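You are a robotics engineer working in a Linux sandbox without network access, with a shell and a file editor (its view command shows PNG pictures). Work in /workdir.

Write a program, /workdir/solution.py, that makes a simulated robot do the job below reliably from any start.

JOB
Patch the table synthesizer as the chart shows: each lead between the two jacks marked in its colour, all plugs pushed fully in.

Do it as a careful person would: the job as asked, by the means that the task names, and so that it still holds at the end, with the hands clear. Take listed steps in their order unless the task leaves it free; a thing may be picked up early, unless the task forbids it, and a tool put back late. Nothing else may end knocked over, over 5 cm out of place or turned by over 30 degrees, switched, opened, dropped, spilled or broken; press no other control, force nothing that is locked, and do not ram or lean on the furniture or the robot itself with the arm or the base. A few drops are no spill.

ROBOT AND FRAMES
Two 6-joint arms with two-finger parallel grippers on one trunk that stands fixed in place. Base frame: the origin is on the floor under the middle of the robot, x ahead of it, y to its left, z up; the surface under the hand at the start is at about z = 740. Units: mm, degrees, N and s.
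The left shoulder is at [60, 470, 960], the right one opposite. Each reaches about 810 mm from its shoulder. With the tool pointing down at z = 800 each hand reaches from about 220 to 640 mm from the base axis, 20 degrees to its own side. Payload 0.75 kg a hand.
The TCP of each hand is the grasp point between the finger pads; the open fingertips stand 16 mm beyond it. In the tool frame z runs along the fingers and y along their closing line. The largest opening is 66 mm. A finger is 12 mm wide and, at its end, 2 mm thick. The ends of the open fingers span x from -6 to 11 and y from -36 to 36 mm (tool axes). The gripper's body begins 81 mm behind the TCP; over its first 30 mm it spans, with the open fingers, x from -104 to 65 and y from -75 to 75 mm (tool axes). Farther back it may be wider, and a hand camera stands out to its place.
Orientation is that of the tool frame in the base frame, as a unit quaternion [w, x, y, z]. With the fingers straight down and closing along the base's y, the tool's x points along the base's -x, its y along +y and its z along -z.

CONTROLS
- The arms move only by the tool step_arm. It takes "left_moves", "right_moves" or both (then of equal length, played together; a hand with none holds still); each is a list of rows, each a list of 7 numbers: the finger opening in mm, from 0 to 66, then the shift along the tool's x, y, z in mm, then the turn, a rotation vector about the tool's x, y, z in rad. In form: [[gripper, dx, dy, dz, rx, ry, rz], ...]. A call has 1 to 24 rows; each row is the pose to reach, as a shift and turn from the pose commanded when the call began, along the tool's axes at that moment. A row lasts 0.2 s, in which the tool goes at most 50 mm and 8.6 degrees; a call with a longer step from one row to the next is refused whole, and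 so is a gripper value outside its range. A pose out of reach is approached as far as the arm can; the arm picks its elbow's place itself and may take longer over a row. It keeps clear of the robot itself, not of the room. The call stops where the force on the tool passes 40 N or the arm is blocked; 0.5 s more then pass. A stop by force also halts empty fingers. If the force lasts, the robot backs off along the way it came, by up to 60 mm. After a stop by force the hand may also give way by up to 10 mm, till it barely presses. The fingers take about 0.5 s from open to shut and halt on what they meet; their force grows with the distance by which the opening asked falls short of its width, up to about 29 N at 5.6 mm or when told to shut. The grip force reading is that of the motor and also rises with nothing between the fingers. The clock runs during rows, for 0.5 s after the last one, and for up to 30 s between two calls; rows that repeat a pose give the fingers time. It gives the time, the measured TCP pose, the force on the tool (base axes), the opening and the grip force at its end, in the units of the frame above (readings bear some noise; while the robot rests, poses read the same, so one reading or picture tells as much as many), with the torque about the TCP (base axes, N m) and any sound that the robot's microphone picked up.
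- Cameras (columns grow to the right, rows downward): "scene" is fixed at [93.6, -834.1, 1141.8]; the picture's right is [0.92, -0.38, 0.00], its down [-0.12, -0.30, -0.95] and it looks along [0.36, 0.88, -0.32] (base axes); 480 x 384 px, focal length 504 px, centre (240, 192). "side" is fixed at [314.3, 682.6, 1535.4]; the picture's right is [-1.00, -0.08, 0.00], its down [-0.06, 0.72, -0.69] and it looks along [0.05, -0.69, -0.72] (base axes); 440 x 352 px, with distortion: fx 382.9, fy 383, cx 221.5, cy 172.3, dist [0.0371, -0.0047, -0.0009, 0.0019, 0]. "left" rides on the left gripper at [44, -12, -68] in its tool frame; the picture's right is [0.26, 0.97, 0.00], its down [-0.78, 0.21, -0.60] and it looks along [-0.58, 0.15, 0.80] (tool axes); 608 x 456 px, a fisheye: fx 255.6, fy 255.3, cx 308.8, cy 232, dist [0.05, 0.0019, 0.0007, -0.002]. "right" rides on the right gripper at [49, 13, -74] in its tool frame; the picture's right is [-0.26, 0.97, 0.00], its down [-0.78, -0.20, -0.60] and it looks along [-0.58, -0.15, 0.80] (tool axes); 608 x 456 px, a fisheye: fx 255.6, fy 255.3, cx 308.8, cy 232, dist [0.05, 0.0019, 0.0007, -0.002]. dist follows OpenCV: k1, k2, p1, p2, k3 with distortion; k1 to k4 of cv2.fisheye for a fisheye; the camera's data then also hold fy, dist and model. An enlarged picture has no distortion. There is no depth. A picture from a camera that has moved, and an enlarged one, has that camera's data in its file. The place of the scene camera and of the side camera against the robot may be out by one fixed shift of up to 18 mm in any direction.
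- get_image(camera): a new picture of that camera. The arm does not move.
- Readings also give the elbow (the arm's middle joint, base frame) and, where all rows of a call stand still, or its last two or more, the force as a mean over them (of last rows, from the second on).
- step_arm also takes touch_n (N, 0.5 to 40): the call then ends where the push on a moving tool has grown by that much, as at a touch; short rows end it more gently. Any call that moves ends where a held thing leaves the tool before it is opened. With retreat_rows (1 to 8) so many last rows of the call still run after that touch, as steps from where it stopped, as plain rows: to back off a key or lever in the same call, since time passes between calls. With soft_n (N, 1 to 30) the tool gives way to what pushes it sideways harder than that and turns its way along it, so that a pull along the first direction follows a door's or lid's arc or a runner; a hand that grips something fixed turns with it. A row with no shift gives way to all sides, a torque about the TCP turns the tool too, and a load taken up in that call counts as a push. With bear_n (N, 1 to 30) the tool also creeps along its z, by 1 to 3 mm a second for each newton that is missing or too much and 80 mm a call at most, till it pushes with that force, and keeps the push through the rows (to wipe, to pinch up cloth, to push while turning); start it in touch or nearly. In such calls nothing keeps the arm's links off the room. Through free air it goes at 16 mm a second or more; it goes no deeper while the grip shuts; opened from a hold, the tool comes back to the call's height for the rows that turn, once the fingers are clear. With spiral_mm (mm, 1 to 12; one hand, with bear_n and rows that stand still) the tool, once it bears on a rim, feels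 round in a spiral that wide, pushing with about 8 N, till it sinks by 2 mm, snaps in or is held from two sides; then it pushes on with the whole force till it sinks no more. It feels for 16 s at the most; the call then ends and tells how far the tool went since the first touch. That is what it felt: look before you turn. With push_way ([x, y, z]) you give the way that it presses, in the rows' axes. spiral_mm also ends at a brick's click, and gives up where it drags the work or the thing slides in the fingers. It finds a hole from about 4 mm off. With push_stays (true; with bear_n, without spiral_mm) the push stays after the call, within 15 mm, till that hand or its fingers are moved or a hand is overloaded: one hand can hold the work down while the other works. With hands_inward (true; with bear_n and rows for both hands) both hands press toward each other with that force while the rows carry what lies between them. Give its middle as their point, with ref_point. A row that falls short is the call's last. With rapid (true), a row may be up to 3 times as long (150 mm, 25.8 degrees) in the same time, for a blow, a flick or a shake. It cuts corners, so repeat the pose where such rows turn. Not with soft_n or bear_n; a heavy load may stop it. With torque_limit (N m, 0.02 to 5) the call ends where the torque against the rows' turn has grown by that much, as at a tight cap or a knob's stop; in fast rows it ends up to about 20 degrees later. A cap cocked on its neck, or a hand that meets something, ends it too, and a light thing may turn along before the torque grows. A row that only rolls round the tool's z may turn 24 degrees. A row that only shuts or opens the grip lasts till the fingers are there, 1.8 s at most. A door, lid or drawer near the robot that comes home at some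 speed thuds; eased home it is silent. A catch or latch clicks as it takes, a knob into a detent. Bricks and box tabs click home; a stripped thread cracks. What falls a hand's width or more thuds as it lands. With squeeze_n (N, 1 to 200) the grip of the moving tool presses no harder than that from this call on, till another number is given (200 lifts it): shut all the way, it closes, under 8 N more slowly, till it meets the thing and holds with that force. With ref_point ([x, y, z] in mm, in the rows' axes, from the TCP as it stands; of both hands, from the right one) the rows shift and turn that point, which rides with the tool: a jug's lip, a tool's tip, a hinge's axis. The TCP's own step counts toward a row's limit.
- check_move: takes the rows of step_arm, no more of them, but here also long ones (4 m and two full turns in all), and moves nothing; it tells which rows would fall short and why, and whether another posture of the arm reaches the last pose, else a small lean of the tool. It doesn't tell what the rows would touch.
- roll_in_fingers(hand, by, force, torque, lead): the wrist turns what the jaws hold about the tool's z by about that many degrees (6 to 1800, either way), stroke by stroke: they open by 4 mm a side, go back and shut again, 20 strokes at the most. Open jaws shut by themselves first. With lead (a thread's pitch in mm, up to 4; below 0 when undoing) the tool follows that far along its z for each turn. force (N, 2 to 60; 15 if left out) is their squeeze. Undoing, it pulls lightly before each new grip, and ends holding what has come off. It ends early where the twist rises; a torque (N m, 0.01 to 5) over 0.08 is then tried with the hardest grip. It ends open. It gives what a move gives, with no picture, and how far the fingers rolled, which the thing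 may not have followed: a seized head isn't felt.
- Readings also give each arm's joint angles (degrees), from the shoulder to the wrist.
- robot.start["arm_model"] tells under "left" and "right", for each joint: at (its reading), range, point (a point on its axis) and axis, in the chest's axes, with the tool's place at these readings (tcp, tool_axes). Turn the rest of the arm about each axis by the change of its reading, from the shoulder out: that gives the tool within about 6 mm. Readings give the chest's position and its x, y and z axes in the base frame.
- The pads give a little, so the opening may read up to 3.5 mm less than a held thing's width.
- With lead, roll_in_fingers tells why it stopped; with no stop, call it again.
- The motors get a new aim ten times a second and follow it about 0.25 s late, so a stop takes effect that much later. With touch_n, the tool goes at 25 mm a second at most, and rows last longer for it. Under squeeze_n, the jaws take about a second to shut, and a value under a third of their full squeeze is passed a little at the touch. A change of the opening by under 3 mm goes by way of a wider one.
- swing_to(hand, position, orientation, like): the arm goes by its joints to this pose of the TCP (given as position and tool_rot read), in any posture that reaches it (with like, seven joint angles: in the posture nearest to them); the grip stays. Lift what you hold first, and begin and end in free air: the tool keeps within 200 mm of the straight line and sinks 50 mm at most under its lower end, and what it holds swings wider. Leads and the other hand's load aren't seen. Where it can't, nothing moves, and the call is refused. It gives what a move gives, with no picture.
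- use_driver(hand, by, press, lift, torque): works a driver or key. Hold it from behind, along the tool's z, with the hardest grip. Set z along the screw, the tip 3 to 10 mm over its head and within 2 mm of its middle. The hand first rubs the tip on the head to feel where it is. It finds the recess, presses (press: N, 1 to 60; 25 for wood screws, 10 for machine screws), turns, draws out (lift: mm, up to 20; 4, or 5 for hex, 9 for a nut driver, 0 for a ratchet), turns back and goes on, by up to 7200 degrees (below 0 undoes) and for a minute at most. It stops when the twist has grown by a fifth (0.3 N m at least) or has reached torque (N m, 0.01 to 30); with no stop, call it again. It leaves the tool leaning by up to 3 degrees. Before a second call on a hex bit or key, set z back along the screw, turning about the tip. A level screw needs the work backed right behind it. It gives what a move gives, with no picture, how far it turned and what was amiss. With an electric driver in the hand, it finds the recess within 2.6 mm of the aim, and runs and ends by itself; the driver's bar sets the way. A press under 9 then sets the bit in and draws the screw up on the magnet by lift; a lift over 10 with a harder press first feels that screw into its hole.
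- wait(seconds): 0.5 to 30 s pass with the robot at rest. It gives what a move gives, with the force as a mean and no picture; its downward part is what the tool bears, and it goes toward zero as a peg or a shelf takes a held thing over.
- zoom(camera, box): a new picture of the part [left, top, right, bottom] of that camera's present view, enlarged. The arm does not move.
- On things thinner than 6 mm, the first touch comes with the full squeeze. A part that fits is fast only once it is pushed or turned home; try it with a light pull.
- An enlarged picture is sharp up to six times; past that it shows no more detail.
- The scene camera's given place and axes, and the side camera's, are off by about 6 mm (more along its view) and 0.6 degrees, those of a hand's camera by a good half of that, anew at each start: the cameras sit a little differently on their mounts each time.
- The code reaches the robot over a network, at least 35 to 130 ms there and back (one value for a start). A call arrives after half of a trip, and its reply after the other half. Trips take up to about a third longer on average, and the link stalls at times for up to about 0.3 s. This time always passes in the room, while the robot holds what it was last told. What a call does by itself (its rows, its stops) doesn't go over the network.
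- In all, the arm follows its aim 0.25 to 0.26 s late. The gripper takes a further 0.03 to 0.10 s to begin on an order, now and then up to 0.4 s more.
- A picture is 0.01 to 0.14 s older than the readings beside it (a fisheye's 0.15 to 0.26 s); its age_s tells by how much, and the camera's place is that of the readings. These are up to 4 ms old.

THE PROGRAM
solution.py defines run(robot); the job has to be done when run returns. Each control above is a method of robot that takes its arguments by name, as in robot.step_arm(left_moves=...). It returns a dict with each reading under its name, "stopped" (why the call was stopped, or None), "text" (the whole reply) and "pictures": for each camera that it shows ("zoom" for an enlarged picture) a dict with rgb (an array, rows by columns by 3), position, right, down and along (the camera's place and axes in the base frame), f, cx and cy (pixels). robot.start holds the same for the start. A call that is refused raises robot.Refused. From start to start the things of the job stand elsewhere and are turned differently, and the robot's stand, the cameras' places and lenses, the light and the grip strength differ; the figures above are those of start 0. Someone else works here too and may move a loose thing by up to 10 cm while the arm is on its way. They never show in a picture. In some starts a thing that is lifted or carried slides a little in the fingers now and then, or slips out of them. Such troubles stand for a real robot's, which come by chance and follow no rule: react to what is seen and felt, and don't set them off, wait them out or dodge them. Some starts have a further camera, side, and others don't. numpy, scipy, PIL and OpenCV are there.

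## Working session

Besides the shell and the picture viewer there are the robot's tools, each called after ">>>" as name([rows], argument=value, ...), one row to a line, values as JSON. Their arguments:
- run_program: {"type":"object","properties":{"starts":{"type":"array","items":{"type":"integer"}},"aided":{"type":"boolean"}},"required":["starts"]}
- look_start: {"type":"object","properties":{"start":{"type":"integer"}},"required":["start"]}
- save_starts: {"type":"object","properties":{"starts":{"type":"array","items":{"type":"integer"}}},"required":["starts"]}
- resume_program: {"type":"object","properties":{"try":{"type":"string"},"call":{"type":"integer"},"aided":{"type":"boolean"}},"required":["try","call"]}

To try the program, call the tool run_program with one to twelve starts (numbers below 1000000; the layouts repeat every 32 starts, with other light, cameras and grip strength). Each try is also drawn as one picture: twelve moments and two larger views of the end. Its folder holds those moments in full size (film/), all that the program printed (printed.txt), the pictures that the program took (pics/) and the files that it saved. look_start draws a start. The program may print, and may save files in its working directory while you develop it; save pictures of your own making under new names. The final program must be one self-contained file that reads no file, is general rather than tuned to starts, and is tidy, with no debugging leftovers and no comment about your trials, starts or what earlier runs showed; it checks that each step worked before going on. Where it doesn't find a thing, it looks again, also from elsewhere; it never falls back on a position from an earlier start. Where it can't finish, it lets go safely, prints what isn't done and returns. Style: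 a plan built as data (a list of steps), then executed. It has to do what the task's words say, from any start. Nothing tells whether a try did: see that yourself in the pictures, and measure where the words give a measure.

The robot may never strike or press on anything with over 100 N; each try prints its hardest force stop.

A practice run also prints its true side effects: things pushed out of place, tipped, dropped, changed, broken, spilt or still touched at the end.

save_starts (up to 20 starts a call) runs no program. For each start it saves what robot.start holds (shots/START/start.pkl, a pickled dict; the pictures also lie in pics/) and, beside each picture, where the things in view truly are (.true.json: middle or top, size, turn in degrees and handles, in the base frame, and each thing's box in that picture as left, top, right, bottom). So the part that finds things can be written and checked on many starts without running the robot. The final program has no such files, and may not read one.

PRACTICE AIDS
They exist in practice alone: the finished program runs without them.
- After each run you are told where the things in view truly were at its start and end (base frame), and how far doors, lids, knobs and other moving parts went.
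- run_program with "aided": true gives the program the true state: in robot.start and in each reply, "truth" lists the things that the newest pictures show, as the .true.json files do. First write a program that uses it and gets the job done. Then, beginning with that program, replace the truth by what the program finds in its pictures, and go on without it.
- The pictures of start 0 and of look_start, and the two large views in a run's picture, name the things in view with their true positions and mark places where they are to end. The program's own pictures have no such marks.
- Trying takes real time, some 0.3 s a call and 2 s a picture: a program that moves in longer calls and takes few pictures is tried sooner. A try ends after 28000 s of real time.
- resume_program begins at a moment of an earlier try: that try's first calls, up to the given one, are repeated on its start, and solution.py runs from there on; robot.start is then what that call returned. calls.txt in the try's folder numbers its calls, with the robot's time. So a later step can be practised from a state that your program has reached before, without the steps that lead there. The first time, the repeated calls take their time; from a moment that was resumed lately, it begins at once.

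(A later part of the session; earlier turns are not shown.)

View /workdir/view/a.png

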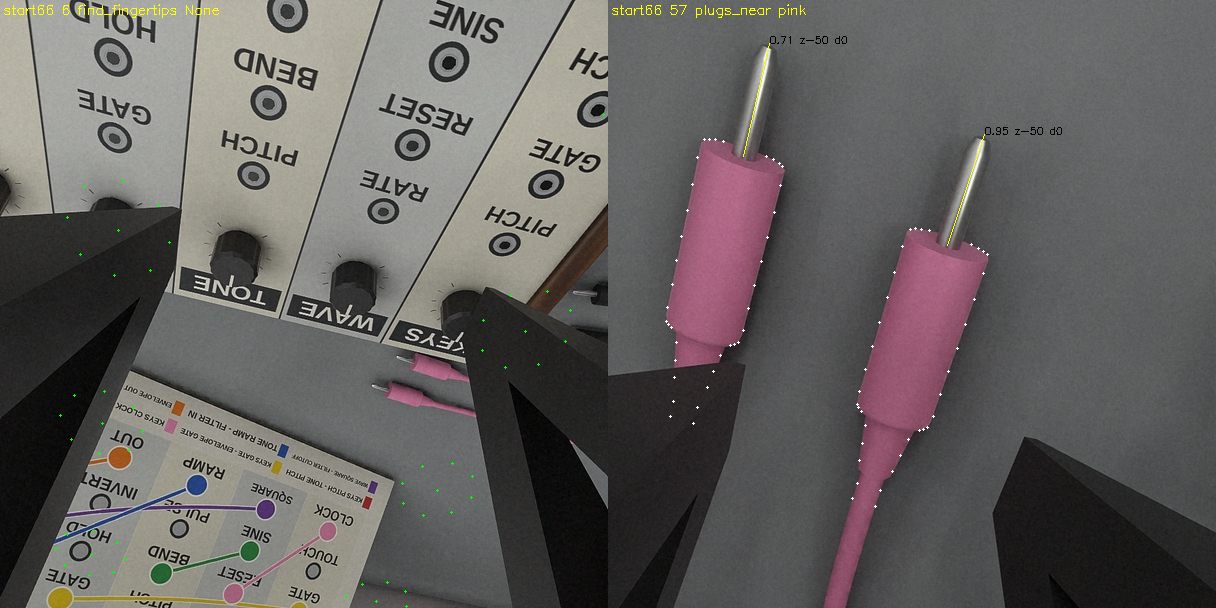

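```bash
cd /workdir; ls; wc -l src/*.py; ls dev runs | head -120
```

```text
__pycache__
dev
old
pics
runs
shots
solution.py
src
start0
view
   10 src/00_head.py
  152 src/10_geometry.py
   15 src/12_search.py
   47 src/15_outline.py
  131 src/20_panel.py
   38 src/25_gripper.py
  177 src/30_plug.py
   35 src/32_held.py
   65 src/35_chart.py
   78 src/40_arm.py
  172 src/50_hand.py
  134 src/60_bench.py
  493 src/70_job.py
   35 src/80_run.py
 1582 total
dev:
an1.py
cal.pkl
cal1.py
cal2.py
cal3.py
cl.py
dbg.py
e1.py
e2.py
e3.py
e4.py
e_common.py
ed.py
f1.py
f2.py
f3.py
f4.py
fing.pkl
fing.py
fing2.py
fld.py
geo0.py
kfit.py
kin0.py
lagfit.py
lagfit2.py
lagfit3.py
lagfit4.py
lg.sh
lib0.py
load.py
mk.sh
mont.py
parse.py
r1.py
show.py
sum.sh
t2.py
t3.py
t4.py
t5.py
t6.py
t7.py
t_bias.py
t_black.py
t_chart0.py
t_chart1.py
t_chart2.py
t_chart3.py
t_cross.py
t_cross0.py
t_find.py
t_insp.py
t_lay.py
t_mock.py
t_replay.py
t_replay2.py
t_wide.py
wat.py

runs:
002_start1
004_start2
005_start14
006_start14
007_start0
007_start16
007_start30
007_start31
007_start4
007_start9
008_start0
008_start12
008_start4
008_start9
009_start14
009_start19
009_start2
009_start29
010_start14
010_start19
010_start2
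010_start29
011_start14
011_start2
011_start29
012_start14
012_start2
012_start29
012_start31
013_start14
014_start14
014_start19
014_start2
014_start29
015_start34
015_start37
015_start40
015_start41
015_start42
015_start43
015_start46
015_start47
015_start48
015_start49
015_start52
015_start53
016_start14
016_start19
016_start2
016_start29
017_start14
018_start38
018_start45
018_start56
018_start66
```

```bash
cd /workdir; cat src/00_head.py src/10_geometry.py src/12_search.py src/25_gripper.py
```

```text
import contextlib
import copy

import cv2
import numpy as np
from scipy.optimize import linear_sum_assignment
from scipy.spatial.transform import Rotation

cv2.setNumThreads(1)

# ---------------------------------------------------------------- geometry

UP = np.array([0.0, 0.0, 1.0])


def unit(v):
    v = np.asarray(v, float)
    return v / (np.linalg.norm(v, axis=-1, keepdims=True) + 1e-12)


def norm(v):
    return np.linalg.norm(v, axis=-1)


def skew(v):
    """Cross-product matrices of one vector or of many."""
    v = np.asarray(v, float)
    m = np.zeros(v.shape + (3,))
    m[..., 2, 1], m[..., 0, 2], m[..., 1, 0] = v[..., 0], v[..., 1], v[..., 2]
    return m - np.swapaxes(m, -1, -2)


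def turn(vector):
    """The rotation matrix of a rotation vector."""
    return cv2.Rodrigues(np.array(vector, float))[0]


def about_y(angle):
    c, s = np.cos(angle), np.sin(angle)
    return np.array([[c, 0, s], [0, 1, 0], [-s, 0, c]])


def about_z(angle):
    c, s = np.cos(angle), np.sin(angle)
    return np.array([[c, -s, 0], [s, c, 0], [0, 0, 1]])


def turn_vector(matrix):
    return Rotation.from_matrix(matrix).as_rotvec()


def angle_between(a, b):
    return np.degrees(np.arccos(np.clip(np.sum(unit(a) * unit(b), -1), -1, 1)))


def heading(degrees):
    return np.array([np.cos(np.radians(degrees)), np.sin(np.radians(degrees)), 0.0])


class Pose:
    """A rigid placement: axes (as columns) and origin."""

    def __init__(self, axes=np.eye(3), origin=(0, 0, 0)):
        self.R = np.array(axes, float)
        self.p = np.array(origin, float)

    def __matmul__(self, other):
        return Pose(self.R @ other.R, self.R @ other.p + self.p)

    def __call__(self, points):
        return np.asarray(points, float) @ self.R.T + self.p

    def inverse(self):
        return Pose(self.R.T, -self.R.T @ self.p)

    def shifted(self, by):
        return Pose(self.R, self.p + by)

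    def nudged(self, twist):
        """Shifted by twist[:3] and turned about its own origin by twist[3:]."""
        return Pose(turn(twist[3:]) @ self.R, self.p + twist[:3])

    def twist_to(self, other):
        return np.r_[other.p - self.p, turn_vector(other.R @ self.R.T)]


class View:
    """A picture, its lens and the pose of its camera."""

    def __init__(self, picture, pose=None):
        self.rgb = picture["rgb"]
        self.focal = np.array([picture["f"], picture.get("fy", picture["f"])])
        self.centre = np.array([picture["cx"], picture["cy"]]) - 0.5
        self.fisheye = picture.get("model") == "fisheye"
        self.dist = picture.get("dist", np.zeros(4))
        axes = np.column_stack([picture["right"], picture["down"], picture["along"]])
        self.told = Pose(Rotation.from_matrix(axes).as_matrix(), picture["position"])
        self.pose = pose or self.told

    def _bend(self, t):
        k, t2 = self.dist, t * t
        if self.fisheye:
            return 1 + t2 * (k[0] + t2 * (k[1] + t2 * (k[2] + t2 * k[3])))
        return 1 + t2 * (k[0] + t2 * k[1])

    def project(self, points):
        d = (np.asarray(points, float) - self.pose.p) @ self.pose.R
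        r = np.hypot(d[..., 0], d[..., 1]) + 1e-9
        t = np.minimum(np.arctan2(r, d[..., 2]), 1.5)
        if not self.fisheye:
            t = np.minimum(np.tan(t), 3)
        return self.centre + self.focal * d[..., :2] * (t * self._bend(t) / r)[..., None]

    def bearings(self, pixels):
        """Unit rays through these pixels, in the camera's axes."""
        n = (np.asarray(pixels, float) - self.centre) / self.focal
        t = r = norm(n)[..., None] + 1e-9
        for _ in range(6):
            t = r / self._bend(t)
        if not self.fisheye:
            t = np.arctan(t)
        return np.concatenate([n / r * np.sin(t), np.cos(t)], -1)

    def on_level(self, pixels, z):
        """Where the rays through these pixels meet the level z."""
        rays = self.bearings(pixels) @ self.pose.R.T
        return self.pose.p + rays * (z - self.pose.p[2]) / np.minimum(rays[..., 2:], -1e-3)

    def shows(self, pixels, margin=2):
        size = np.array(self.rgb.shape[1::-1])
        inside = np.all((pixels >= margin) & (pixels <= size - 1 - margin), -1)
        if self.fisheye:
            inside &= norm(pixels - self.centre) < 0.49 * size[0] - margin
        return inside


def sample(image, pixels):
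    """The image's values at any array of pixel positions."""
    pixels = np.asarray(pixels, np.float32)
    flat = pixels.reshape(-1, pixels.shape[-2] if pixels.ndim > 1 else 1, 2)
    out = cv2.remap(image, flat, None, cv2.INTER_LINEAR, borderMode=cv2.BORDER_REPLICATE)
    return out.reshape(pixels.shape[:-1] + image.shape[2:])


def level_grid(x_range, y_range, z, step):
    xs, ys = np.arange(*x_range, step), np.arange(*y_range, step)
    return np.stack(np.broadcast_arrays(xs[:, None], ys[None], float(z)), -1)


def peaks(score, floor, spacing):
    """Local maxima of a score map as (row, column) to a fraction of a cell, and their scores."""
    top = (score == cv2.dilate(score, np.ones((spacing, spacing)))) & (score > floor)
    top[[0, -1]] = top[:, [0, -1]] = False
    r, c = np.nonzero(top)

    def vertex(before, after):
        return 0.5 * (after - before) / np.maximum(2 * score[r, c] - before - after, 1e-6)

    return np.column_stack([r + vertex(score[r - 1, c], score[r + 1, c]),
                            c + vertex(score[r, c - 1], score[r, c + 1])]), score[r, c]


def scatter(mean, spread, count):
    return mean + spread * np.random.default_rng(1).normal(size=(count, len(mean)))


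def evolve(score, guesses, tolerances, brood):
    """Breeds guesses toward the best score(guesses, tolerance) as the tolerance shrinks."""
    rng = np.random.default_rng(0)
    for stage, tolerance in enumerate(tolerances):
        scores = score(guesses, tolerance)
        best = guesses[np.argsort(-scores)[:brood // (stage + 3)]]
        a, b, c = best[rng.integers(len(best), size=(3, brood))]
        guesses = np.r_[best, a + (b - c) * rng.uniform(0.1, 0.8, (brood, 1))]
    return best[:4].mean(0), scores.max()


# ---------------------------------------------------------------- the gripper's shape (tool axes)

GRIP = np.array([3.0, 0.0, 11.0])  # where the axis of a held plug passes between the pads
HINGE = np.array([8.3, 0.0, 11.0])  # the point about which a lightly held plug turns when its tail is pushed up
# The edges of a fingertip that the hand's camera sees; y counts from the pad outward.
FINGER_EDGES = np.array([[[12.8, 14.6, -9], [8.3, 2, 16]], [[8, 0, 16], [-1.55, 0, 16]],
                         [[-1.55, 0, 16], [-10.8, 2.5, -9]]])
# A finger as tapered blocks, each given by its two end faces: z, the range of x, the range of y.
FINGER = [[(16, -1.55, 8.2, 0, 2), (-35, -20.5, 18, 5.1, 27.5)],
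          [(-35, -21, 24, 5.1, 30), (-72, -31, 30, 6, 34)]]
# The rest of the hand as balls (x, y, z, radius): its rail, its bracket and its wrist.
HOUSING = np.array([(x, y, -91, 10) for x in (-22, 0, 22) for y in range(-68, 69, 17)]
                   + [(x, y, -100, 14) for x in (-50, -75, -98) for y in (-18, 18)] + [(0, 0, -150, 50), (0, 0, -220, 55)])


def corners(block):
    return np.array([(x, y, face[0]) for face in block for x in face[1:3] for y in face[3:]], float)


def finger_mask(view, tool, gap, sides=(1, -1)):
    """The pixels that the fingers cover."""
    mask = np.zeros(view.rgb.shape[:2], np.uint8)
    for side in sides:
        for block in FINGER:
            points = tool((corners(block) + [0, gap / 2, 0]) * [1, side, 1])
            pixels = view.project(np.linspace(points[:, None], points[None], 5).reshape(-1, 3))
            cv2.fillConvexPoly(mask, cv2.convexHull(np.int32(pixels)), 1)
    return cv2.dilate(mask, np.ones((3, 3)), iterations=int(view.focal[0] / 120)) > 0


def hand_balls(gap, mount):
    """The whole hand as balls (x, y, z, radius); those of the fingers are mere points."""
    faces = np.r_[np.linspace(*FINGER[0], 8), np.linspace(*FINGER[1], 4)[1:]]
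    fingers = [(x, side * (y + gap / 2), face[0], 0) for face in faces for x in np.linspace(*face[1:3], 3)
               for y in face[3:] for side in (1, -1)]
    return np.r_[fingers, HOUSING, [(*mount([0, 0, -7]), 16)]]
```

```bash
cd /workdir; cat src/40_arm.py src/50_hand.py
```

```text
# ---------------------------------------------------------------- the arms

JOINTS = [0, 1, 3, 4, 5, 6]
SOFTNESS = np.radians([0.22, 0.22, 0.25, 0.4, 0.4, 0.4]) / 1000  # per N mm


class Linkage:
    """One arm's kinematics in the base frame."""

    def __init__(self, model, chest):
        points = np.array(model["point"])
        upper = points[3] - points[1]
        self.shoulder = np.round(chest) + points[1]
        self.lengths = norm(np.array([upper, points[5] - points[3], model["tcp"] - points[5]]))
        ahead = np.cross(model["axis"][1], UP)
        self.crook = np.arctan2(upper @ ahead, upper[2]) - np.radians(model["at"][1])
        self.limits = np.radians(model["range"])[JOINTS]

    def tool(self, q):
        waist = about_z(-q[0])
        forearm = waist @ about_y(q[1] + q[2])
        axes = forearm @ about_z(-q[3]) @ about_y(q[4]) @ about_z(-q[5])
        links = [waist @ about_y(q[1] + self.crook)[:, 2], forearm[:, 2], axes[:, 2]]
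        return Pose(axes, self.shoulder + self.lengths @ links)

    def joints(self, tool):
        upper, fore, hand = self.lengths
        wrist = tool.p - hand * tool.R[:, 2] - self.shoulder
        bend = np.arccos(np.clip((wrist @ wrist - upper ** 2 - fore ** 2) / (2 * upper * fore), -1, 0.985))
        lean = np.arctan2(np.hypot(*wrist[:2]), wrist[2]) - np.arctan2(fore * np.sin(bend), upper + fore * np.cos(bend))
        waist = np.arctan2(wrist[1], wrist[0])
        m = (about_z(waist) @ about_y(lean + bend)).T @ tool.R
        return np.array([-waist, lean - self.crook, bend + self.crook, -np.arctan2(m[1, 2], m[0, 2]),
                         np.arccos(np.clip(m[2, 2], -1, 1)), -np.arctan2(m[2, 1], -m[2, 0])])

    def lags(self, q):
        """The angles by which the joints rest behind their aims after turning backward, and forward."""
        tool = self.tool(q)
        outreach = norm((tool([0, 0, -0.6 * self.lengths[2]]) - self.shoulder)[:2]) - 330
        return np.radians([[-0.14, -0.93 - 0.0047 * outreach, -0.38, -0.13, -0.2, -0.1],
                           [0.14, 0.81 - 0.0013 * outreach, 0.38, 0.13, 0.2, 0.1]])

    def give(self, q, force):
        """The angles by which the joints give when the fingers push with this force."""
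        return SOFTNESS * (force @ slopes_of(lambda angles: self.tool(angles)(HINGE), q, np.full(6, 1e-4)))


class Calibration:
    """A Kalman filter over the panel's pose and each arm's joint offsets and camera mount."""

    ARM_SPREAD = np.repeat([0.04, 6, 0.008], [6, 3, 3])

    def __init__(self):
        self.state = np.zeros(28)
        self.spread = np.r_[60, 60, 2, 0.2, self.ARM_SPREAD, self.ARM_SPREAD]
        self.covariance = np.diag(self.spread ** 2)

    @staticmethod
    def panel(state):
        return Pose(about_z(state[3]), state[:3])

    def allow_shift(self, distance):
        """Allows for the synthesizer having been pushed about this far."""
        self.covariance = self.covariance + np.diag(np.r_[distance, distance, 0, distance / 300, np.zeros(24)] ** 2)

    def expect(self, measure, noise):
        """The slopes and the covariance of something that depends on the state."""
        slopes = slopes_of(measure, self.state, self.spread * 1e-3)
        covariance = slopes @ self.covariance @ slopes.T
        return slopes, covariance + np.diag(np.square(noise) + 0.005 * np.diag(covariance))

    def learn(self, slopes, before, change, after):
        """Takes in that the thing expected turned out changed by so much, with this covariance."""
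        gain = self.covariance @ slopes.T @ np.linalg.inv(before)
        self.state = self.state + gain @ change
        self.covariance = self.covariance - gain @ (before - after) @ gain.T


def tool_axes(facing, lean=0.0, sway=0.0):
    """Fingers down and the camera looking toward `facing`; a lean points the fingers that way too."""
    axes = about_z(np.radians(facing)) @ turn([np.radians(sway), 0, 0]) @ about_y(-np.radians(lean))
    return axes * [-1, 1, -1]


def placed(axes, point, on_tool=GRIP):
    """The tool's pose that brings a point of the tool to a point of the room."""
    return Pose(axes, point - axes @ on_tool)


def raised(pose, height):
    return pose.shifted(UP * max(height - pose(GRIP)[2], 0))


class Hand:
    """One arm with its gripper and camera. Poses are true ones, in the panel's frame."""

    def __init__(self, robot, name, calibration):
        self.robot, self.name, self.calibration = robot, name, calibration
        self.side = 1 if name == "left" else -1
        first = 4 if name == "left" else 16
        self.offsets, self.mount_error = slice(first, first + 6), slice(first + 6, first + 12)
        self.linkage = Linkage(robot.start["arm_model"][name], robot.start["chest position"])
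        self.note(robot.start)
        self.aim, self.opening, self.heard_pop = self.reading, 66.0, False
        self.lens = View(robot.start["pictures"][name])
        self.told_mount = self.reading.inverse() @ self.lens.told

    def __str__(self):
        return self.name

    def note(self, reply):
        self.reply = reply
        axes = Rotation.from_quat(np.roll(reply[self.name + "_tool_rot"], -1)).as_matrix()
        self.reading = Pose(axes, reply[self.name + "_position"])
        self.angles = self.linkage.joints(self.reading)
        self.gap = reply[self.name + "_finger_gap"]

    def holds_plug(self):
        return self.opening == 0 and 9 < self.gap < 12.8

    def tool_at(self, angles, state):
        return Calibration.panel(state).inverse() @ self.linkage.tool(angles + state[self.offsets])

    def mount_at(self, state):
        return self.told_mount.nudged(state[self.mount_error])

    @property
    def pose(self):
        return self.tool_at(self.angles, self.calibration.state)

    @property
    def mount(self):
        return self.mount_at(self.calibration.state)

    def angles_for(self, pose):
        state = self.calibration.state
        return self.linkage.joints(Calibration.panel(state) @ pose) - state[self.offsets]

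    def strain(self, pose):
        """A cost for the arm's posture at this pose; infinite where it is out of reach."""
        q = self.angles_for(pose)
        low, high = self.linkage.limits.T
        ease = np.degrees(min(3 * min(*(q - low), *(high - q)) - 0.1, q[2] - 0.42, q[4] - 0.25, 1.6 - abs(q[3])))
        return max(12 - ease, 0) ** 2 / 25 if ease > 0 else np.inf

    def way_through(self, goals, pace):
        """Joint angles along straight lines through the goals, one set for each row."""
        way, here = [], self.angles
        for goal in goals:
            there = self.angles_for(goal)
            start, end = self.linkage.tool(here).p, self.linkage.tool(there).p
            turns = [self.linkage.tool(q).R for q in np.linspace(here, there, 5)]
            swing = sum(norm(turn_vector(a.T @ b)) for a, b in zip(turns, turns[1:]))
            count = int(max(norm(end - start) / pace, swing / 0.135)) + 1
            for part in np.arange(1, count) / count:
                axes = self.linkage.tool(here + (there - here) * part).R
                angles = self.linkage.joints(Pose(axes, start + (end - start) * part))
                way.append(np.clip(angles, *(self.linkage.limits + [0.02, -0.02]).T))
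            way.append(there)
            here = there
        return way

    def move(self, *goals, opening=None, pace=42, rest=0, push=None, **options):
        """Goes through the goals, aiming each joint ahead by its lag. Tells whether it got there unhindered.

        Moves that may end in touch with something give the force with which to push on it.
        """
        self.opening = self.opening if opening is None else opening
        force = Calibration.panel(self.calibration.state).R @ (np.zeros(3) if push is None else push)
        aims, last, trend = [self.aim], self.angles, np.full(6, 0.5)
        for angles in self.way_through(goals, pace):
            trend, last = np.clip(trend + (angles - last) / 0.003, 0, 1), angles
            backward, forward = self.linkage.lags(angles)
            aim = self.linkage.tool(angles + backward + trend * (forward - backward) + self.linkage.give(angles, force))
            previous, twist = aims[-1], aims[-1].twist_to(aim)
            count = int(max(norm(twist[:3]) / 49, norm(twist[3:]) / 0.148)) + 1
            aims += [previous.nudged(twist * (i + 1) / count) for i in range(count)]
        unhindered = self.play(aims[1:] + aims[-1:] * rest or aims, options)
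        trusted = [1, trend[1] > 0.9, 1, 1, 1, 1]
        miss = self.linkage.tool(last).twist_to(self.linkage.tool(last + (self.angles - last) * trusted))
        if unhindered and goals and push is None and norm(miss[:3]) < 15:
            self.aim = self.aim.nudged(0.4 * miss)
        return unhindered

    def play(self, aims, options):
        while aims:
            steps = [self.aim.inverse() @ aim for aim in aims[:20]]
            rows = [[float(v) for v in (self.opening, *step.p, *turn_vector(step.R))] for step in steps]
            self.note(self.robot.step_arm(**{self.name + "_moves": rows}, **options))
            self.aim, aims = aims[len(rows) - 1], aims[len(rows):]
            self.heard_pop |= "pop" in self.reply["text"]
            if self.reply["stopped"] or "out of reach" in self.reply["text"]:
                self.aim = self.reading
                return False
        return True

    def picture(self, around=None, size=180):
        """A picture from the hand's camera, enlarged round a point if one is given."""
        self.lens.pose = self.pose @ self.mount
        if around is None:
            return View(self.robot.get_image(camera=self.name)["pictures"][self.name], self.lens.pose)
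        limit = np.array(self.lens.rgb.shape[1::-1]) - size
        corner = np.clip(self.lens.project(around) - np.divide(size, 2), 0, limit)
        box = [int(v) for v in (*corner, *(corner + size))]
        return View(self.robot.zoom(camera=self.name, box=box)["pictures"]["zoom"], self.lens.pose)

    def hidden(self, view):
        """The pixels of a picture just taken that show the fingers or the lens's rim."""
        mask = finger_mask(view, view.pose @ self.mount.inverse(), self.gap)
        return mask | ~view.shows(np.stack(np.indices(mask.shape)[::-1], -1))

    def take_bearings(self, view, jacks, shifts):
        """Corrects the view's pose and the calibration by these jacks. Tells whether it could.

        Of the distances by which the synthesizer may have shifted, it takes the first that suits the picture.
        """
        guess, known = view.pose, self.calibration.covariance
        for shift in shifts:
            self.calibration.allow_shift(shift)
            slopes, before = self.calibration.expect(
                lambda state: guess.twist_to(self.tool_at(self.angles, state) @ self.mount_at(state)),
                [0.7, 0.7, 1.2, 0.003, 0.003, 0.003])
            after = locate_camera(view, before, jacks)
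            change = guess.twist_to(view.pose)
            if after is not None and change @ np.linalg.solve(before, change) < 14 + shift:
                self.calibration.learn(slopes, before, change, after)
                return True
            view.pose, self.calibration.covariance = guess, known
        return False

    def find_fingertips(self):
        """Learns where the camera sits from the fingertips' outline. Tells whether it saw them well."""
        view, mount = self.picture(self.pose(GRIP), 220), self.mount
        view.pose = mount
        grey = cv2.cvtColor(view.rgb, cv2.COLOR_RGB2GRAY).astype(np.float32)
        field = -np.minimum(cv2.GaussianBlur(grey, (0, 0), 1), 130) / 100
        points = np.concatenate([np.linspace(*edge, 14)[1:-1] for edge in FINGER_EDGES]) + [0, self.gap / 2, 0]
        runs = np.repeat(FINGER_EDGES[:, 1] - FINGER_EDGES[:, 0], 12, 0)
        points, runs = np.r_[points, points * [1, -1, 1]], np.r_[runs, runs * [-1, 1, -1]]
        pairs = np.stack([points, points + unit(np.cross(points - mount.p, runs))], 1)
        shifts = np.mgrid[-8:9:1.3, -8:9:1.3, -21:22:3].reshape(3, -1).T @ mount.R.T
        best = shifts[np.argmax(contrast(field, view.project(pairs[::2] + shifts[:, None, None]), 1.2))]
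        shift = fit_outline(lambda by: view.project(pairs + by), field, best, [3, 3, 3], (2, 1, 1, 0.5))
        if contrast(field, view.project(pairs + shift), 0.4) < 0.25:
            return False
        slopes, before = self.calibration.expect(lambda state: self.mount_at(state).inverse()(GRIP), np.full(3, 0.25))
        self.calibration.learn(slopes, before, shift @ mount.R, np.zeros((3, 3)))
        return True
```

```bash
cd /workdir; cat src/70_job.py | sed -n 1,300p
```

```text
# ---------------------------------------------------------------- the job

# Looks over the table: the x and y looked at, facing, lean and distance; y and facing count toward the hand's side.
LOOKS = [(50, 275, 90, 0, 230), (20, 195, -90, 20, 230), (-85, 90, 0, 20, 230), (50, 70, 0, 12, 270),
         (-100, 200, -40, 5, 230), (170, 170, -30, 10, 280), (50, 420, 90, 0, 260)]
INSPECTIONS = [(0, 70, 0, 20, 330), (0, 70, -20, 50, 330), (0, 70, -50, 25, 300), (0, 70, 30, 25, 300)]


class Setback(Exception):
    """A step did not work out."""


class Job:
    def __init__(self, robot):
        self.calibration, self.bench = Calibration(), Bench()
        self.calibration.state[:3] = 450, 0, 740 - TABLE
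        self.hands = [Hand(robot, name, self.calibration) for name in ("left", "right")]
        self.active, self.parked = self.hands[0], set()
        self.patches = {}  # colour: its two jacks
        self.whereabouts = {}  # colour: about where a loose plug is to be expected
        self.sureness = {}  # colour: how much that spot looked like a plug
        self.crossings = set()

    # ------------------------------------------------------------ getting about

    def travel(self, hand, *goals, height=OVERHEAD, **options):
        """Goes up to this height, across, and down through the goals."""
        near = norm((hand.pose.p - goals[0].p)[:2]) < 40 and abs(hand.angles_for(goals[0])[5] - hand.angles[5]) < 1.5
        if not hand.move(*([] if near else [raised(hand.pose, height), raised(goals[0], height)]), *goals, rest=1, **options):
            raise Setback(f"the {hand.name} hand was stopped on its way")

    def park(self, hand):
        if hand not in self.parked:
            aside = Pose(tool_axes(10 * hand.side), [340, 450 * hand.side, 990])
            self.travel(hand, Calibration.panel(self.calibration.state).inverse() @ aside)
            self.parked.add(hand)

    def use(self, hand):
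        """Makes room for this hand."""
        self.park(self.other(hand))
        self.parked.discard(hand)
        self.active = hand

    def other(self, hand):
        return self.hands[hand is self.hands[0]]

    def look(self, hand, x, y, facing, lean, distance, z=0, **options):
        """A picture of a place; y and the facing count toward the hand's own side."""
        eye = hand.mount.p + distance * unit([-0.13, 0, 1])
        pose = self.bench.roughly(hand, (x, y * hand.side, z), facing * hand.side, lean, eye)
        if pose is not None:
            self.use(hand)
            self.travel(hand, pose, **options)
        return hand.picture()

    # ------------------------------------------------------------ finding things

    def take_bearings(self, hand, view, shifts=(0.5, 1.5)):
        return hand.take_bearings(view, np.delete(JACKS, list(self.bench.seated), 0), shifts)

    def find_panel(self, hand, **options):
        """Looks for the jacks wherever they may have got to and, if too few of them show, near where they were."""
        for shift in (50, 5):
            for look in ((-10, 20, -10, 20, 290), (-30, 120, -10, 10, 320), (30, -60, -20, 30, 320), (-90, 0, 0, 5, 300)):
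                if self.take_bearings(hand, self.look(hand, *look, **options), [shift]):
                    return
        raise Setback("the synthesizer's jacks are not to be seen")

    def calibrate(self, hand):
        self.find_panel(hand, opening=50)
        fingers = bearings = 0
        for look in ((0, 30, 0, 20, 240), (0, 60, -60, 5, 200), (-10, 30, -25, 42, 150), (0, 70, 40, 15, 190)):
            bearings += self.take_bearings(hand, self.look(hand, *look, height=0))
            fingers = fingers or hand.find_fingertips()
        if not fingers or bearings < 2:
            raise Setback(f"the {hand.name} hand could not be measured against the panel")

    def survey(self, hand):
        """Notes which leads lie on this hand's side, and which lie on top of others."""
        self.look(hand, 50, 320, 90, 0, 330, TABLE, opening=66, height=0)
        for x in (-45, 145):
            view = hand.picture(np.array([x, 300 * hand.side, TABLE]), 230)
            fields = colour_fields(view, hand.hidden(view), darkness=0.7)
            self.crossings |= crossings(fields)
            for colour, field in fields.items():
                for score, spot, _ in spot_plugs(view, field, lambda point: self.may_be_plug(view, point))[:1]:
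                    if score > self.sureness.get(colour, 0):
                        self.sureness[colour], self.whereabouts[colour] = score, spot

    def read_chart(self):
        readings = []
        for hand in (self.active, self.other(self.active)):
            for aside, distance in ((0, 430), (20, 390), (-70, 480)):
                x, y, z = self.bench.chart.p
                self.look(hand, x, y * hand.side + aside, -10, 60, distance, z + 10, opening=66)
                view = hand.picture(self.bench.chart.p, np.array([300, 200]))
                chart = locate_chart(view, self.bench.chart)
                if chart is not None:
                    self.bench.chart = chart
                    readings.append(ink_misfits(view, chart, hand.hidden(view)))
                    self.patches = patches_from(np.ma.masked_invalid(readings).mean(0).filled(1))
                if self.patches:
                    return
        raise Setback("the chart could not be read")

    def may_be_plug(self, view, spot):
        """Whether a loose plug could lie at this spot, with nothing else on the line of sight to it."""
        others = [*(KNOBS + 7 * UP), *self.bench.chart(CHART_MARKS), *(JACKS[jack] + z * UP for jack in self.bench.seated for z in (7, 20))]
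        return (-230 < spot[0] < 320 and abs(spot[1]) < 520
                and norm(np.cross(others - spot, unit(spot - view.pose.p))).min() > 8)

    def plugs_near(self, hand, spot, colour):
        """The plugs of this colour in an enlarged picture of a spot. Notes their neighbours too."""
        distance = norm(spot - hand.pose(hand.mount.p))
        view = hand.picture(spot, int(np.clip(80 * hand.lens.focal[0] / distance, 70, 200)))
        found = {name: find_plugs(view, field, lambda point: self.may_be_plug(view, point))
                 for name, field in colour_fields(view, hand.hidden(view)).items()}
        self.bench.loose = {name: [plug for plug in plugs if plug.support > 0.55] for name, plugs in found.items()}
        return found[colour]

    def search(self, colour):
        """A hand and a loose plug of this colour that it can take; None if no look shows one."""
        expected = self.whereabouts.get(colour, np.zeros(3))[:2]
        looks = sorted(((hand, look) for hand in self.hands for look in LOOKS),
                       key=lambda pair: norm(expected * [1, pair[0].side] - pair[1][:2]))
        options = []
        for count, (hand, look) in enumerate(looks if self.anchor(colour) is None else looks[:4]):
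            view = self.look(hand, *look, opening=66)
            if look[1] < FLANK:
                self.take_bearings(hand, view)
            field = colour_fields(view, hand.hidden(view), [colour])[colour]
            spots = spot_plugs(view, field, lambda point: self.may_be_plug(view, point))
            seen = []
            for _, spot, _ in sorted(spots, key=lambda find: norm(find[1][:2] - expected) / 600 - find[0])[:4]:
                if any(norm(np.cross(spot - plug.middle, unit(spot - view.pose.p))) < 15 for plug in seen):
                    continue
                for plug in self.plugs_near(hand, spot, colour):
                    if plug.support > 0.55:
                        seen.append(plug)
                        options += [(self.bench.grasp(taker, plug)[0] + 150 * (1 - plug.support) ** 2
                                     + 10 * (self.jack_for(taker, colour) is None) + (taker is not hand), (taker, plug))
                                    for taker in self.hands]
                if sum(plug.support > 0.7 for plug in seen) >= len(self.open_jacks(colour)):
                    break
            cost, choice = cheapest(options)
            if cost < 22 + 7 * count:
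                self.whereabouts[colour] = choice[1].middle
                return choice
        return None

    def open_jacks(self, colour):
        return [jack for jack in self.patches[colour] if jack not in self.bench.seated]

    def anchor(self, colour):
        """The jack that holds this lead's other plug, if any."""
        return next((jack for jack in self.patches.get(colour, ()) if jack in self.bench.seated), None)

    def effort(self, hand, jack, held=None):
        """The cost of seating a plug in this jack, should it slip a little the worse way."""
        return self.bench.facing(hand, held_at((slant_of(held) if held else SLANT) - 2), jack)[0]

    def jack_for(self, hand, colour, held=None):
        """The open jack of this colour that suits the hand best; None if the other hand had better do it."""
        jacks = self.open_jacks(colour)
        rival = min(self.effort(self.other(hand), jack) for jack in jacks)
        if len(jacks) == 2:
            jacks = [jack for jack in jacks if FLANK - JACKS[jack, 1] * hand.side < SPAN or rival > 25]
        options = [(self.effort(hand, jack, held), jack) for jack in jacks]
        return cheapest((cost - JACKS[jack] @ [0.13, 0.1 * hand.side, 0], jack) for cost, jack in options if cost < rival + 25)[1]

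    def landing(self, hand, colour, jack):
        """A free place beside the synthesizer for the second plug of a lead whose first goes into this jack."""
        others = [spot for other, spot in self.whereabouts.items() if other != colour and self.open_jacks(other)]
        places = [np.array([x, (FLANK + 60) * hand.side, TABLE]) for x in range(-10, 71, 10)]
        return min(places, key=lambda place: abs(place[0] - JACKS[jack, 0]) / 3
                   + sum(max(75 - norm(place - spot), 0) for spot in others))

    # ------------------------------------------------------------ handling plugs

    def sight(self, hand, plug, colour):
        """The plug as a new, enlarged picture shows it; None if it is not there."""
        return cheapest((norm(near.middle - plug.middle) - 40 * near.support, near)
                        for near in self.plugs_near(hand, plug.middle, colour))[1]

    def approach(self, hand, plug, colour):
        """Brings the open fingers just short of the plug. Gives the pose that grips it and the plug as seen from there."""
        self.use(hand)
        for _ in range(5):
            pose = self.bench.grasp(hand, plug)[1]
            if pose is None:
                break
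            standoff = pose.shifted(-32 * pose.R[:, 2])
            off = hand.pose.twist_to(standoff)
            if norm(off[:3]) < 12 and np.abs(hand.angles_for(standoff) - hand.angles).max() < 0.4:
                return pose, plug
            self.travel(hand, standoff.shifted(25 * UP), standoff, opening=32)
            plug = self.sight(hand, plug, colour)
            if plug is None:
                raise Setback("the plug is not where it was seen")
        raise Setback("the plug is out of reach")

    def straddle(self, hand, pose):
        hand.move(pose, pace=8, push=0 * UP)
        if norm(hand.pose(GRIP) - pose(GRIP)) > 1.5:
            hand.move(pose, pace=8, push=np.clip(pose(GRIP) - hand.pose(GRIP), -2, 2))

    def pick(self, hand, plug, colour):
        """Grips the plug and lifts it. Gives the angle at which it lies in the fingers."""
        pose, plug = self.approach(hand, plug, colour)
        hand.move(pose.shifted(-18 * pose.R[:, 2]), opening=AJAR, pace=12)
        self.straddle(hand, pose)
        for _ in range(2 if plug.axis[2] < -0.3 else 0):  # a plug on its tip slides when the hand meets its lead
            now = self.sight(hand, plug, colour) or plug
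            ray = now.middle - hand.pose(hand.mount.p)
            slide = now.middle - plug.middle - ray * (now.middle - plug.middle)[2] / ray[2]
            if not 2.5 < norm(slide) < 25:
                break
            pose, plug = pose.shifted(slide), Plug(plug.middle + slide, plug.axis)
            self.straddle(hand, pose)
        self.bench.loose.clear()
        self.grip(hand)
        hand.move(hand.pose.shifted(25 * UP - 10 * pose.R[:, 2]), pace=20)
        self.check_grip(hand)
        return angle_between(pose.R[:, 2], plug.axis)

    def pull_out(self, hand, jack, proud=0.0):
        """Draws out the plug that stands in this jack, so many mm short of home. Gives how it lies in the fingers."""
        facing = self.bench.facing(hand, held_at(SLANT), jack)[1]
        if facing is None:
            raise Setback("the jack is out of reach")
        pose = upright(held_at(SLANT), facing, JACKS[jack] + (BODY - PIN + proud) * UP)
        standoff = pose.shifted(-35 * pose.R[:, 2])
        self.use(hand)
        self.travel(hand, pose.shifted(-100 * pose.R[:, 2]), standoff, opening=AJAR)
        self.check_bearings(hand, standoff)
        self.straddle(hand, pose)
        self.grip(hand)
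        hand.move(hand.pose.shifted(40 * UP), pace=6, push=0 * UP)
        hand.heard_pop = False
        self.calibration.allow_shift(1.5)
        self.check_grip(hand)
        self.bench.seated.pop(jack, None)
        return self.held_plug(hand, held_at(SLANT))

    def grip(self, hand):
        hand.move(opening=0, squeeze_n=200)
        self.check_grip(hand)

    def check_grip(self, hand):
        if not hand.holds_plug():
            raise Setback(f"the fingers stand {hand.gap} mm apart, which is not a plug")

    def carry(self, hand, pose, anchor=None):
        """Takes the held plug to this pose. It keeps the anchor ahead of the fingers, lest the lead wind round them."""
        goals = [raised(pose, CARRYING), pose]
        if anchor is not None:
            start, end = (np.array([hand.pose(GRIP), pose(GRIP)]) - JACKS[anchor]) * [1, 1, 0]
            gate = goals[0].shifted(50 * np.cross(UP, pose.R[:, 1]) - end)
            if (start @ pose.R[:, 1]) * (end @ pose.R[:, 1]) < 0 and np.isfinite(hand.strain(gate)):
                goals.insert(0, gate)
        self.travel(hand, *goals, height=CARRYING, pace=32)
        self.check_grip(hand)
        self.check_bearings(hand, pose)

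    def hang_out(self, hand, x, y):
        """Lifts the lead by the held plug till it hangs free, and lands its other plug at this place."""
        here = hand.pose(GRIP)
        places = [(*here[:2], HANGING), (x, y, HANGING), (x, y, CARRYING + 10)]
        if here[1] * hand.side < FLANK - 100:
            places[:1] = [(*here[:2], CARRYING), (FRONT - 40, here[1], HANGING), (FRONT - 40, y, HANGING)]
        poses = [self.bench.roughly(hand, place, -20 * hand.side, SLANT) for place in places]
        for pose in poses:
            if pose is not None and not hand.move(pose, pace=30):
                raise Setback("the lead could not be lifted")

    def turn_plug(self, hand, anchor):
        """Loosens the grip and wipes the plug's tail over the synthesizer's edge, so that its pin swings down."""
        ledge = self.bench.ledge(hand, anchor)
        if ledge is None:
            raise Setback("the synthesizer's edge is out of reach")
        edge, facing = ledge

        def at(x, z):
            return placed(tool_axes(facing, 20), edge + x * heading(facing) + z * UP)

        self.carry(hand, at(-13, 100))
        hand.move(at(-13, 35), pace=32)
        hand.move(at(-12, 12), squeeze_n=4, rest=1)
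        hand.move(at(-11, -3), at(-9, -12), at(-7, -21), at(-4.5, -22), pace=6, push=0 * UP)
        hand.move(at(-16, -20), squeeze_n=200, pace=6)
        hand.move(at(-20, 50))

    def make_ready(self, hand, held, anchor):
        """Turns the held plug till it points the way to go in. Gives how it then lies in the fingers."""
        for _ in range(2):
            if slant_of(held) > SLANTS[1]:
                self.turn_plug(hand, anchor)
                held = self.held_plug(hand, held_at(SLANT))
        self.check_slant(held)
        return held
```

```bash
cd /workdir; cat src/70_job.py | sed -n 300,500p; cat src/80_run.py
```

```text
        return held

    def check_slant(self, held):
        if not SLANTS[0] - 5 < slant_of(held) < SLANTS[1] + 6:
            raise Setback("the plug lies askew in the fingers")

    def check_bearings(self, hand, pose):
        """Makes sure that the hand is at this pose, even if the synthesizer has been moved."""
        if not self.take_bearings(hand, hand.picture()):
            self.find_panel(hand)
            self.travel(hand, pose)

    def held_plug(self, hand, expected):
        """How the plug lies in the fingers. Where the picture is unclear, what was expected counts for more."""
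        self.check_grip(hand)
        view = hand.picture(hand.pose(HINGE), 170)
        held = find_held_plug(view, hand.mount, expected, 10)
        if held.support < 0.5:
            same, turned = find_held_plug(view, hand.mount, expected, 2), find_held_plug(view, hand.mount, held_at(70), 25)
            held = cheapest([(-held.support, held), (-same.support - 0.04, same), (0.08 - turned.support, turned)])[1]
        if held.support < 0.3:
            raise Setback("no plug shows between the fingers")
        return held

    def ease_in(self, hand, held, facing, mouth):
        """Sets the pin on a jack's mouth and presses lightly. Tells whether it sank in."""
        hand.move(upright(held, facing, mouth + 3 * UP), pace=3)
        tip = np.zeros(3)
        for force in (2, 3, 4, 5, 7):
            push = np.r_[-np.clip(1.5 * tip[:2], -2.5, 2.5), -force]
            hand.move(upright(held, facing, mouth + (min(tip[2], 0) - 1) * UP), pace=3, push=push)
            tip = hand.pose(held.at(PIN)) - mouth
            if tip[2] < -2.5:
                return True
        return False

    def enter(self, hand, held, jack, anchor):
        """Brings the pin into this jack. Gives the pose of the hand in which the plug would be home."""
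        facing = self.bench.facing(hand, held, jack, anchor)[1]
        if facing is None:
            raise Setback("the jack is out of reach")
        before = upright(held, facing, JACKS[jack] - 18 * heading(facing) + 32 * UP)
        self.carry(hand, before, anchor)
        for offset in [0, 0] + [heading(angle) for angle in (0, 120, 240)]:
            hand.move(before, upright(held, facing, JACKS[jack] + 8 * UP), pace=15, rest=1)
            self.take_bearings(hand, hand.picture())
            held = self.held_plug(hand, held)
            self.check_slant(held)
            if self.ease_in(hand, held, facing, JACKS[jack] + offset):
                return upright(held, facing, JACKS[jack] + offset + (BODY - PIN) * UP)
            hand.move(hand.pose.shifted(15 * UP), pace=15, push=0 * UP)
            self.calibration.allow_shift(0.7)
        raise Setback("the pin would not enter its jack")

    def seat(self, hand, held, jack, colour):
        """Pushes the held plug into this jack till it snaps home, and lets go."""
        for _ in range(2):
            home = self.enter(hand, held, jack, self.anchor(colour))
            for force in (10, 16, 22):
                hand.move(home, pace=3, push=-force * UP)
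                if "snap" in hand.reply["text"]:
                    self.bench.seated[jack] = colour
                    self.let_go(hand)
                    return
            hand.move(hand.pose.shifted(40 * UP), pace=8, push=0 * UP)
        raise Setback("the plug would not snap home")

    def let_go(self, hand):
        hand.move(hand.pose, push=0 * UP)
        hand.move(opening=AJAR)
        back = hand.pose.shifted(-90 * hand.pose.R[:, 2])
        hand.move(back, back.shifted(30 * UP), pace=25)

    def hand_over(self, hand, held, colour):
        """Stands the plug loosely in a free jack, from which the other hand takes it."""
        taker, anchor = self.other(hand), self.anchor(colour)
        near = JACKS[self.open_jacks(colour)].mean(0) if anchor is not None else [FRONT, 60 * hand.side, 0]
        jack = cheapest((self.effort(hand, jack, held) + self.effort(taker, jack) + norm(JACKS[jack] - near) / 30, jack)
                        for jack in range(len(JACKS)) if jack not in self.bench.seated)[1]
        if jack is None:
            raise Setback("no free jack is within reach of both hands")
        if anchor is None:
            self.hang_out(hand, FRONT - 30, JACKS[jack, 1] + 100 * hand.side)
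        home = self.enter(hand, held, jack, anchor)
        hand.move(home.shifted(4 * UP), pace=3, push=-UP)
        proud = np.clip(hand.pose(GRIP)[2] - home(GRIP)[2], 0, 5)
        self.let_go(hand)
        self.whereabouts[colour] = JACKS[jack]
        return taker, self.pull_out(taker, jack, proud)

    def hand_for(self, jack):
        return min(self.hands, key=lambda hand: self.effort(hand, jack) - hand.side * JACKS[jack, 1] / 5)

    def take(self, colour):
        """Takes a loose plug of this lead or, failing that, its seated one. Gives the hand and how the plug lies in it."""
        anchor, found = self.anchor(colour), self.search(colour)
        if found is None and anchor is None:
            raise Setback("no loose plug was found within reach")
        if found is None:
            hand = self.hand_for(anchor)
            return hand, self.pull_out(hand, anchor)
        hand, plug = found
        held = held_at(self.pick(hand, plug, colour))
        if slant_of(held) <= SLANTS[1]:
            held = self.held_plug(hand, held)
        return hand, self.make_ready(hand, held, anchor)

    def plug_in(self, colour):
        """Seats a plug of this lead."""
        hand, held = self.take(colour)
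        if self.jack_for(hand, colour, held) is None:
            hand, held = self.hand_over(hand, held, colour)
        jack = self.jack_for(hand, colour, held)
        if jack is None:
            raise Setback("the jack is out of reach")
        if self.anchor(colour) is None:
            self.whereabouts[colour] = self.landing(hand, colour, jack)
            self.hang_out(hand, *self.whereabouts[colour][:2])
            held = self.make_ready(hand, self.held_plug(hand, held), None)
        self.seat(hand, held, jack, colour)

    # ------------------------------------------------------------ the steps of the plan

    def patch(self, colour):
        """Seats both plugs of this lead."""
        for _ in range(3):
            if self.open_jacks(colour):
                self.plug_in(colour)
            if any(hand.heard_pop for hand in self.hands):
                self.inspect()
        if self.open_jacks(colour):
            raise Setback("one end is still loose")

    def heights_of_plugs(self, hand, jacks):
        """How far short of home the plugs in these jacks stand; None for those that are gone."""
        heights = np.arange(-1.5, 12, 0.5)
        fits, views = np.zeros((len(jacks), len(heights))), 0
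        for look in INSPECTIONS:
            if self.take_bearings(hand, self.look(hand, *look, opening=66)):
                view, views = hand.picture(np.array([0, look[1] * hand.side, BODY]), 200), views + 1
                self.take_bearings(hand, view)
                fields = colour_fields(view, hand.hidden(view))
                fits = np.maximum(fits, [standing_in(view, fields[self.bench.seated[jack]], jack, heights) for jack in jacks])
            home = fits[:, heights < 2.5].max(1)
            if np.all(home > np.maximum(fits.max(1) - 0.1, 0.25)):
                break
        if not views:
            raise Setback("the plugs could not be inspected")
        return [None if fit.max() < 0.15 else heights[fit.argmax()] * (fit.max() > there + 0.1) for fit, there in zip(fits, home)]

    def inspect(self):
        """Strikes off the plugs that have come out, and seats anew those that stand proud."""
        heights = {}
        for hand in (self.active, self.other(self.active)):
            jacks, hand.heard_pop = [jack for jack in self.bench.seated if JACKS[jack, 1] * hand.side > 0], False
            if jacks:
                heights.update(zip(jacks, self.heights_of_plugs(hand, jacks)))
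        for jack, height in heights.items():
            if height != 0:
                colour, hand = self.bench.seated.pop(jack), self.hand_for(jack)
                self.whereabouts[colour] = JACKS[jack]
                if height:
                    self.seat(hand, self.pull_out(hand, jack, height), jack, colour)

    def recover(self, colour):
        """Frees the working hand: lays down a plug that it holds and turns out of any lead that holds it."""
        hand = self.active
        if hand.holds_plug():
            hand.move(hand.pose.shifted(40 * UP), squeeze_n=200, pace=15)
            pose = self.bench.resting_place(hand, self.anchor(colour))
            if pose is not None and hand.move(raised(hand.pose, CARRYING), raised(pose, CARRYING), pace=32):
                hand.move(pose, pace=15, push=0 * UP)
        if hand.opening == 0:
            self.let_go(hand)
        clear = self.bench.roughly(hand, raised(hand.pose, OVERHEAD)(GRIP), -(15 + self.bench.veer) * hand.side, 10)
        if clear is not None:
            hand.move(raised(hand.pose, CARRYING))
            hand.move(clear)

    def order(self):
        """The colours: leads that lie on top before those below, and far jacks before those in front of them."""
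        def cost(colour):
            jacks, others = self.patches[colour], [other for other in left if other != colour]
            covered = sum((colour, other) in self.crossings for other in others)
            behind = sum(jack - 1 in self.patches[other] for jack in jacks if jack % ROWS for other in others)
            return covered, behind, -JACKS[list(jacks)].mean(0) @ heading(37)

        left, ordered = list(self.patches), []
        while left:
            ordered.append(min(left, key=cost))
            left.remove(ordered[-1])
        return ordered


# ---------------------------------------------------------------- the plan

VEERS = (0, 0, 45, -45)  # one for each try at a step
ROUNDS = 3
TIME_LIMIT = 2400  # seconds after which no further try begins


def execute(robot, job, plan):
    """Carries out the steps, each a function and its arguments. Tells whether all of them worked."""
    worked = []
    for step, *arguments in plan:
        for job.bench.veer in VEERS:
            if job.active.reply["clock"] > TIME_LIMIT and step != job.park:
                return False
            try:
                worked.append(step(*arguments))
                break
            except (Setback, robot.Refused) as setback:
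                print(step.__name__, *arguments, "-", setback)
                with contextlib.suppress(robot.Refused):
                    job.recover(arguments[0] if step == job.patch else None)
    return len(worked) == len(plan)


def run(robot):
    job = Job(robot)
    preparation = [(step, hand) for hand in job.hands for step in (job.calibrate, job.survey)] + [(job.read_chart,)]
    if execute(robot, job, preparation):
        patching = [(job.patch, colour) for colour in job.order()] + [(job.inspect,)]
        for _ in range(ROUNDS):
            if any(job.open_jacks(colour) for colour in COLOURS):
                execute(robot, job, patching)
    execute(robot, job, [(job.park, hand) for hand in job.hands])
    undone = [colour for colour in COLOURS if not job.patches or job.open_jacks(colour)]
    print("Not patched: " + ", ".join(undone) if undone else "All leads are patched.")
```

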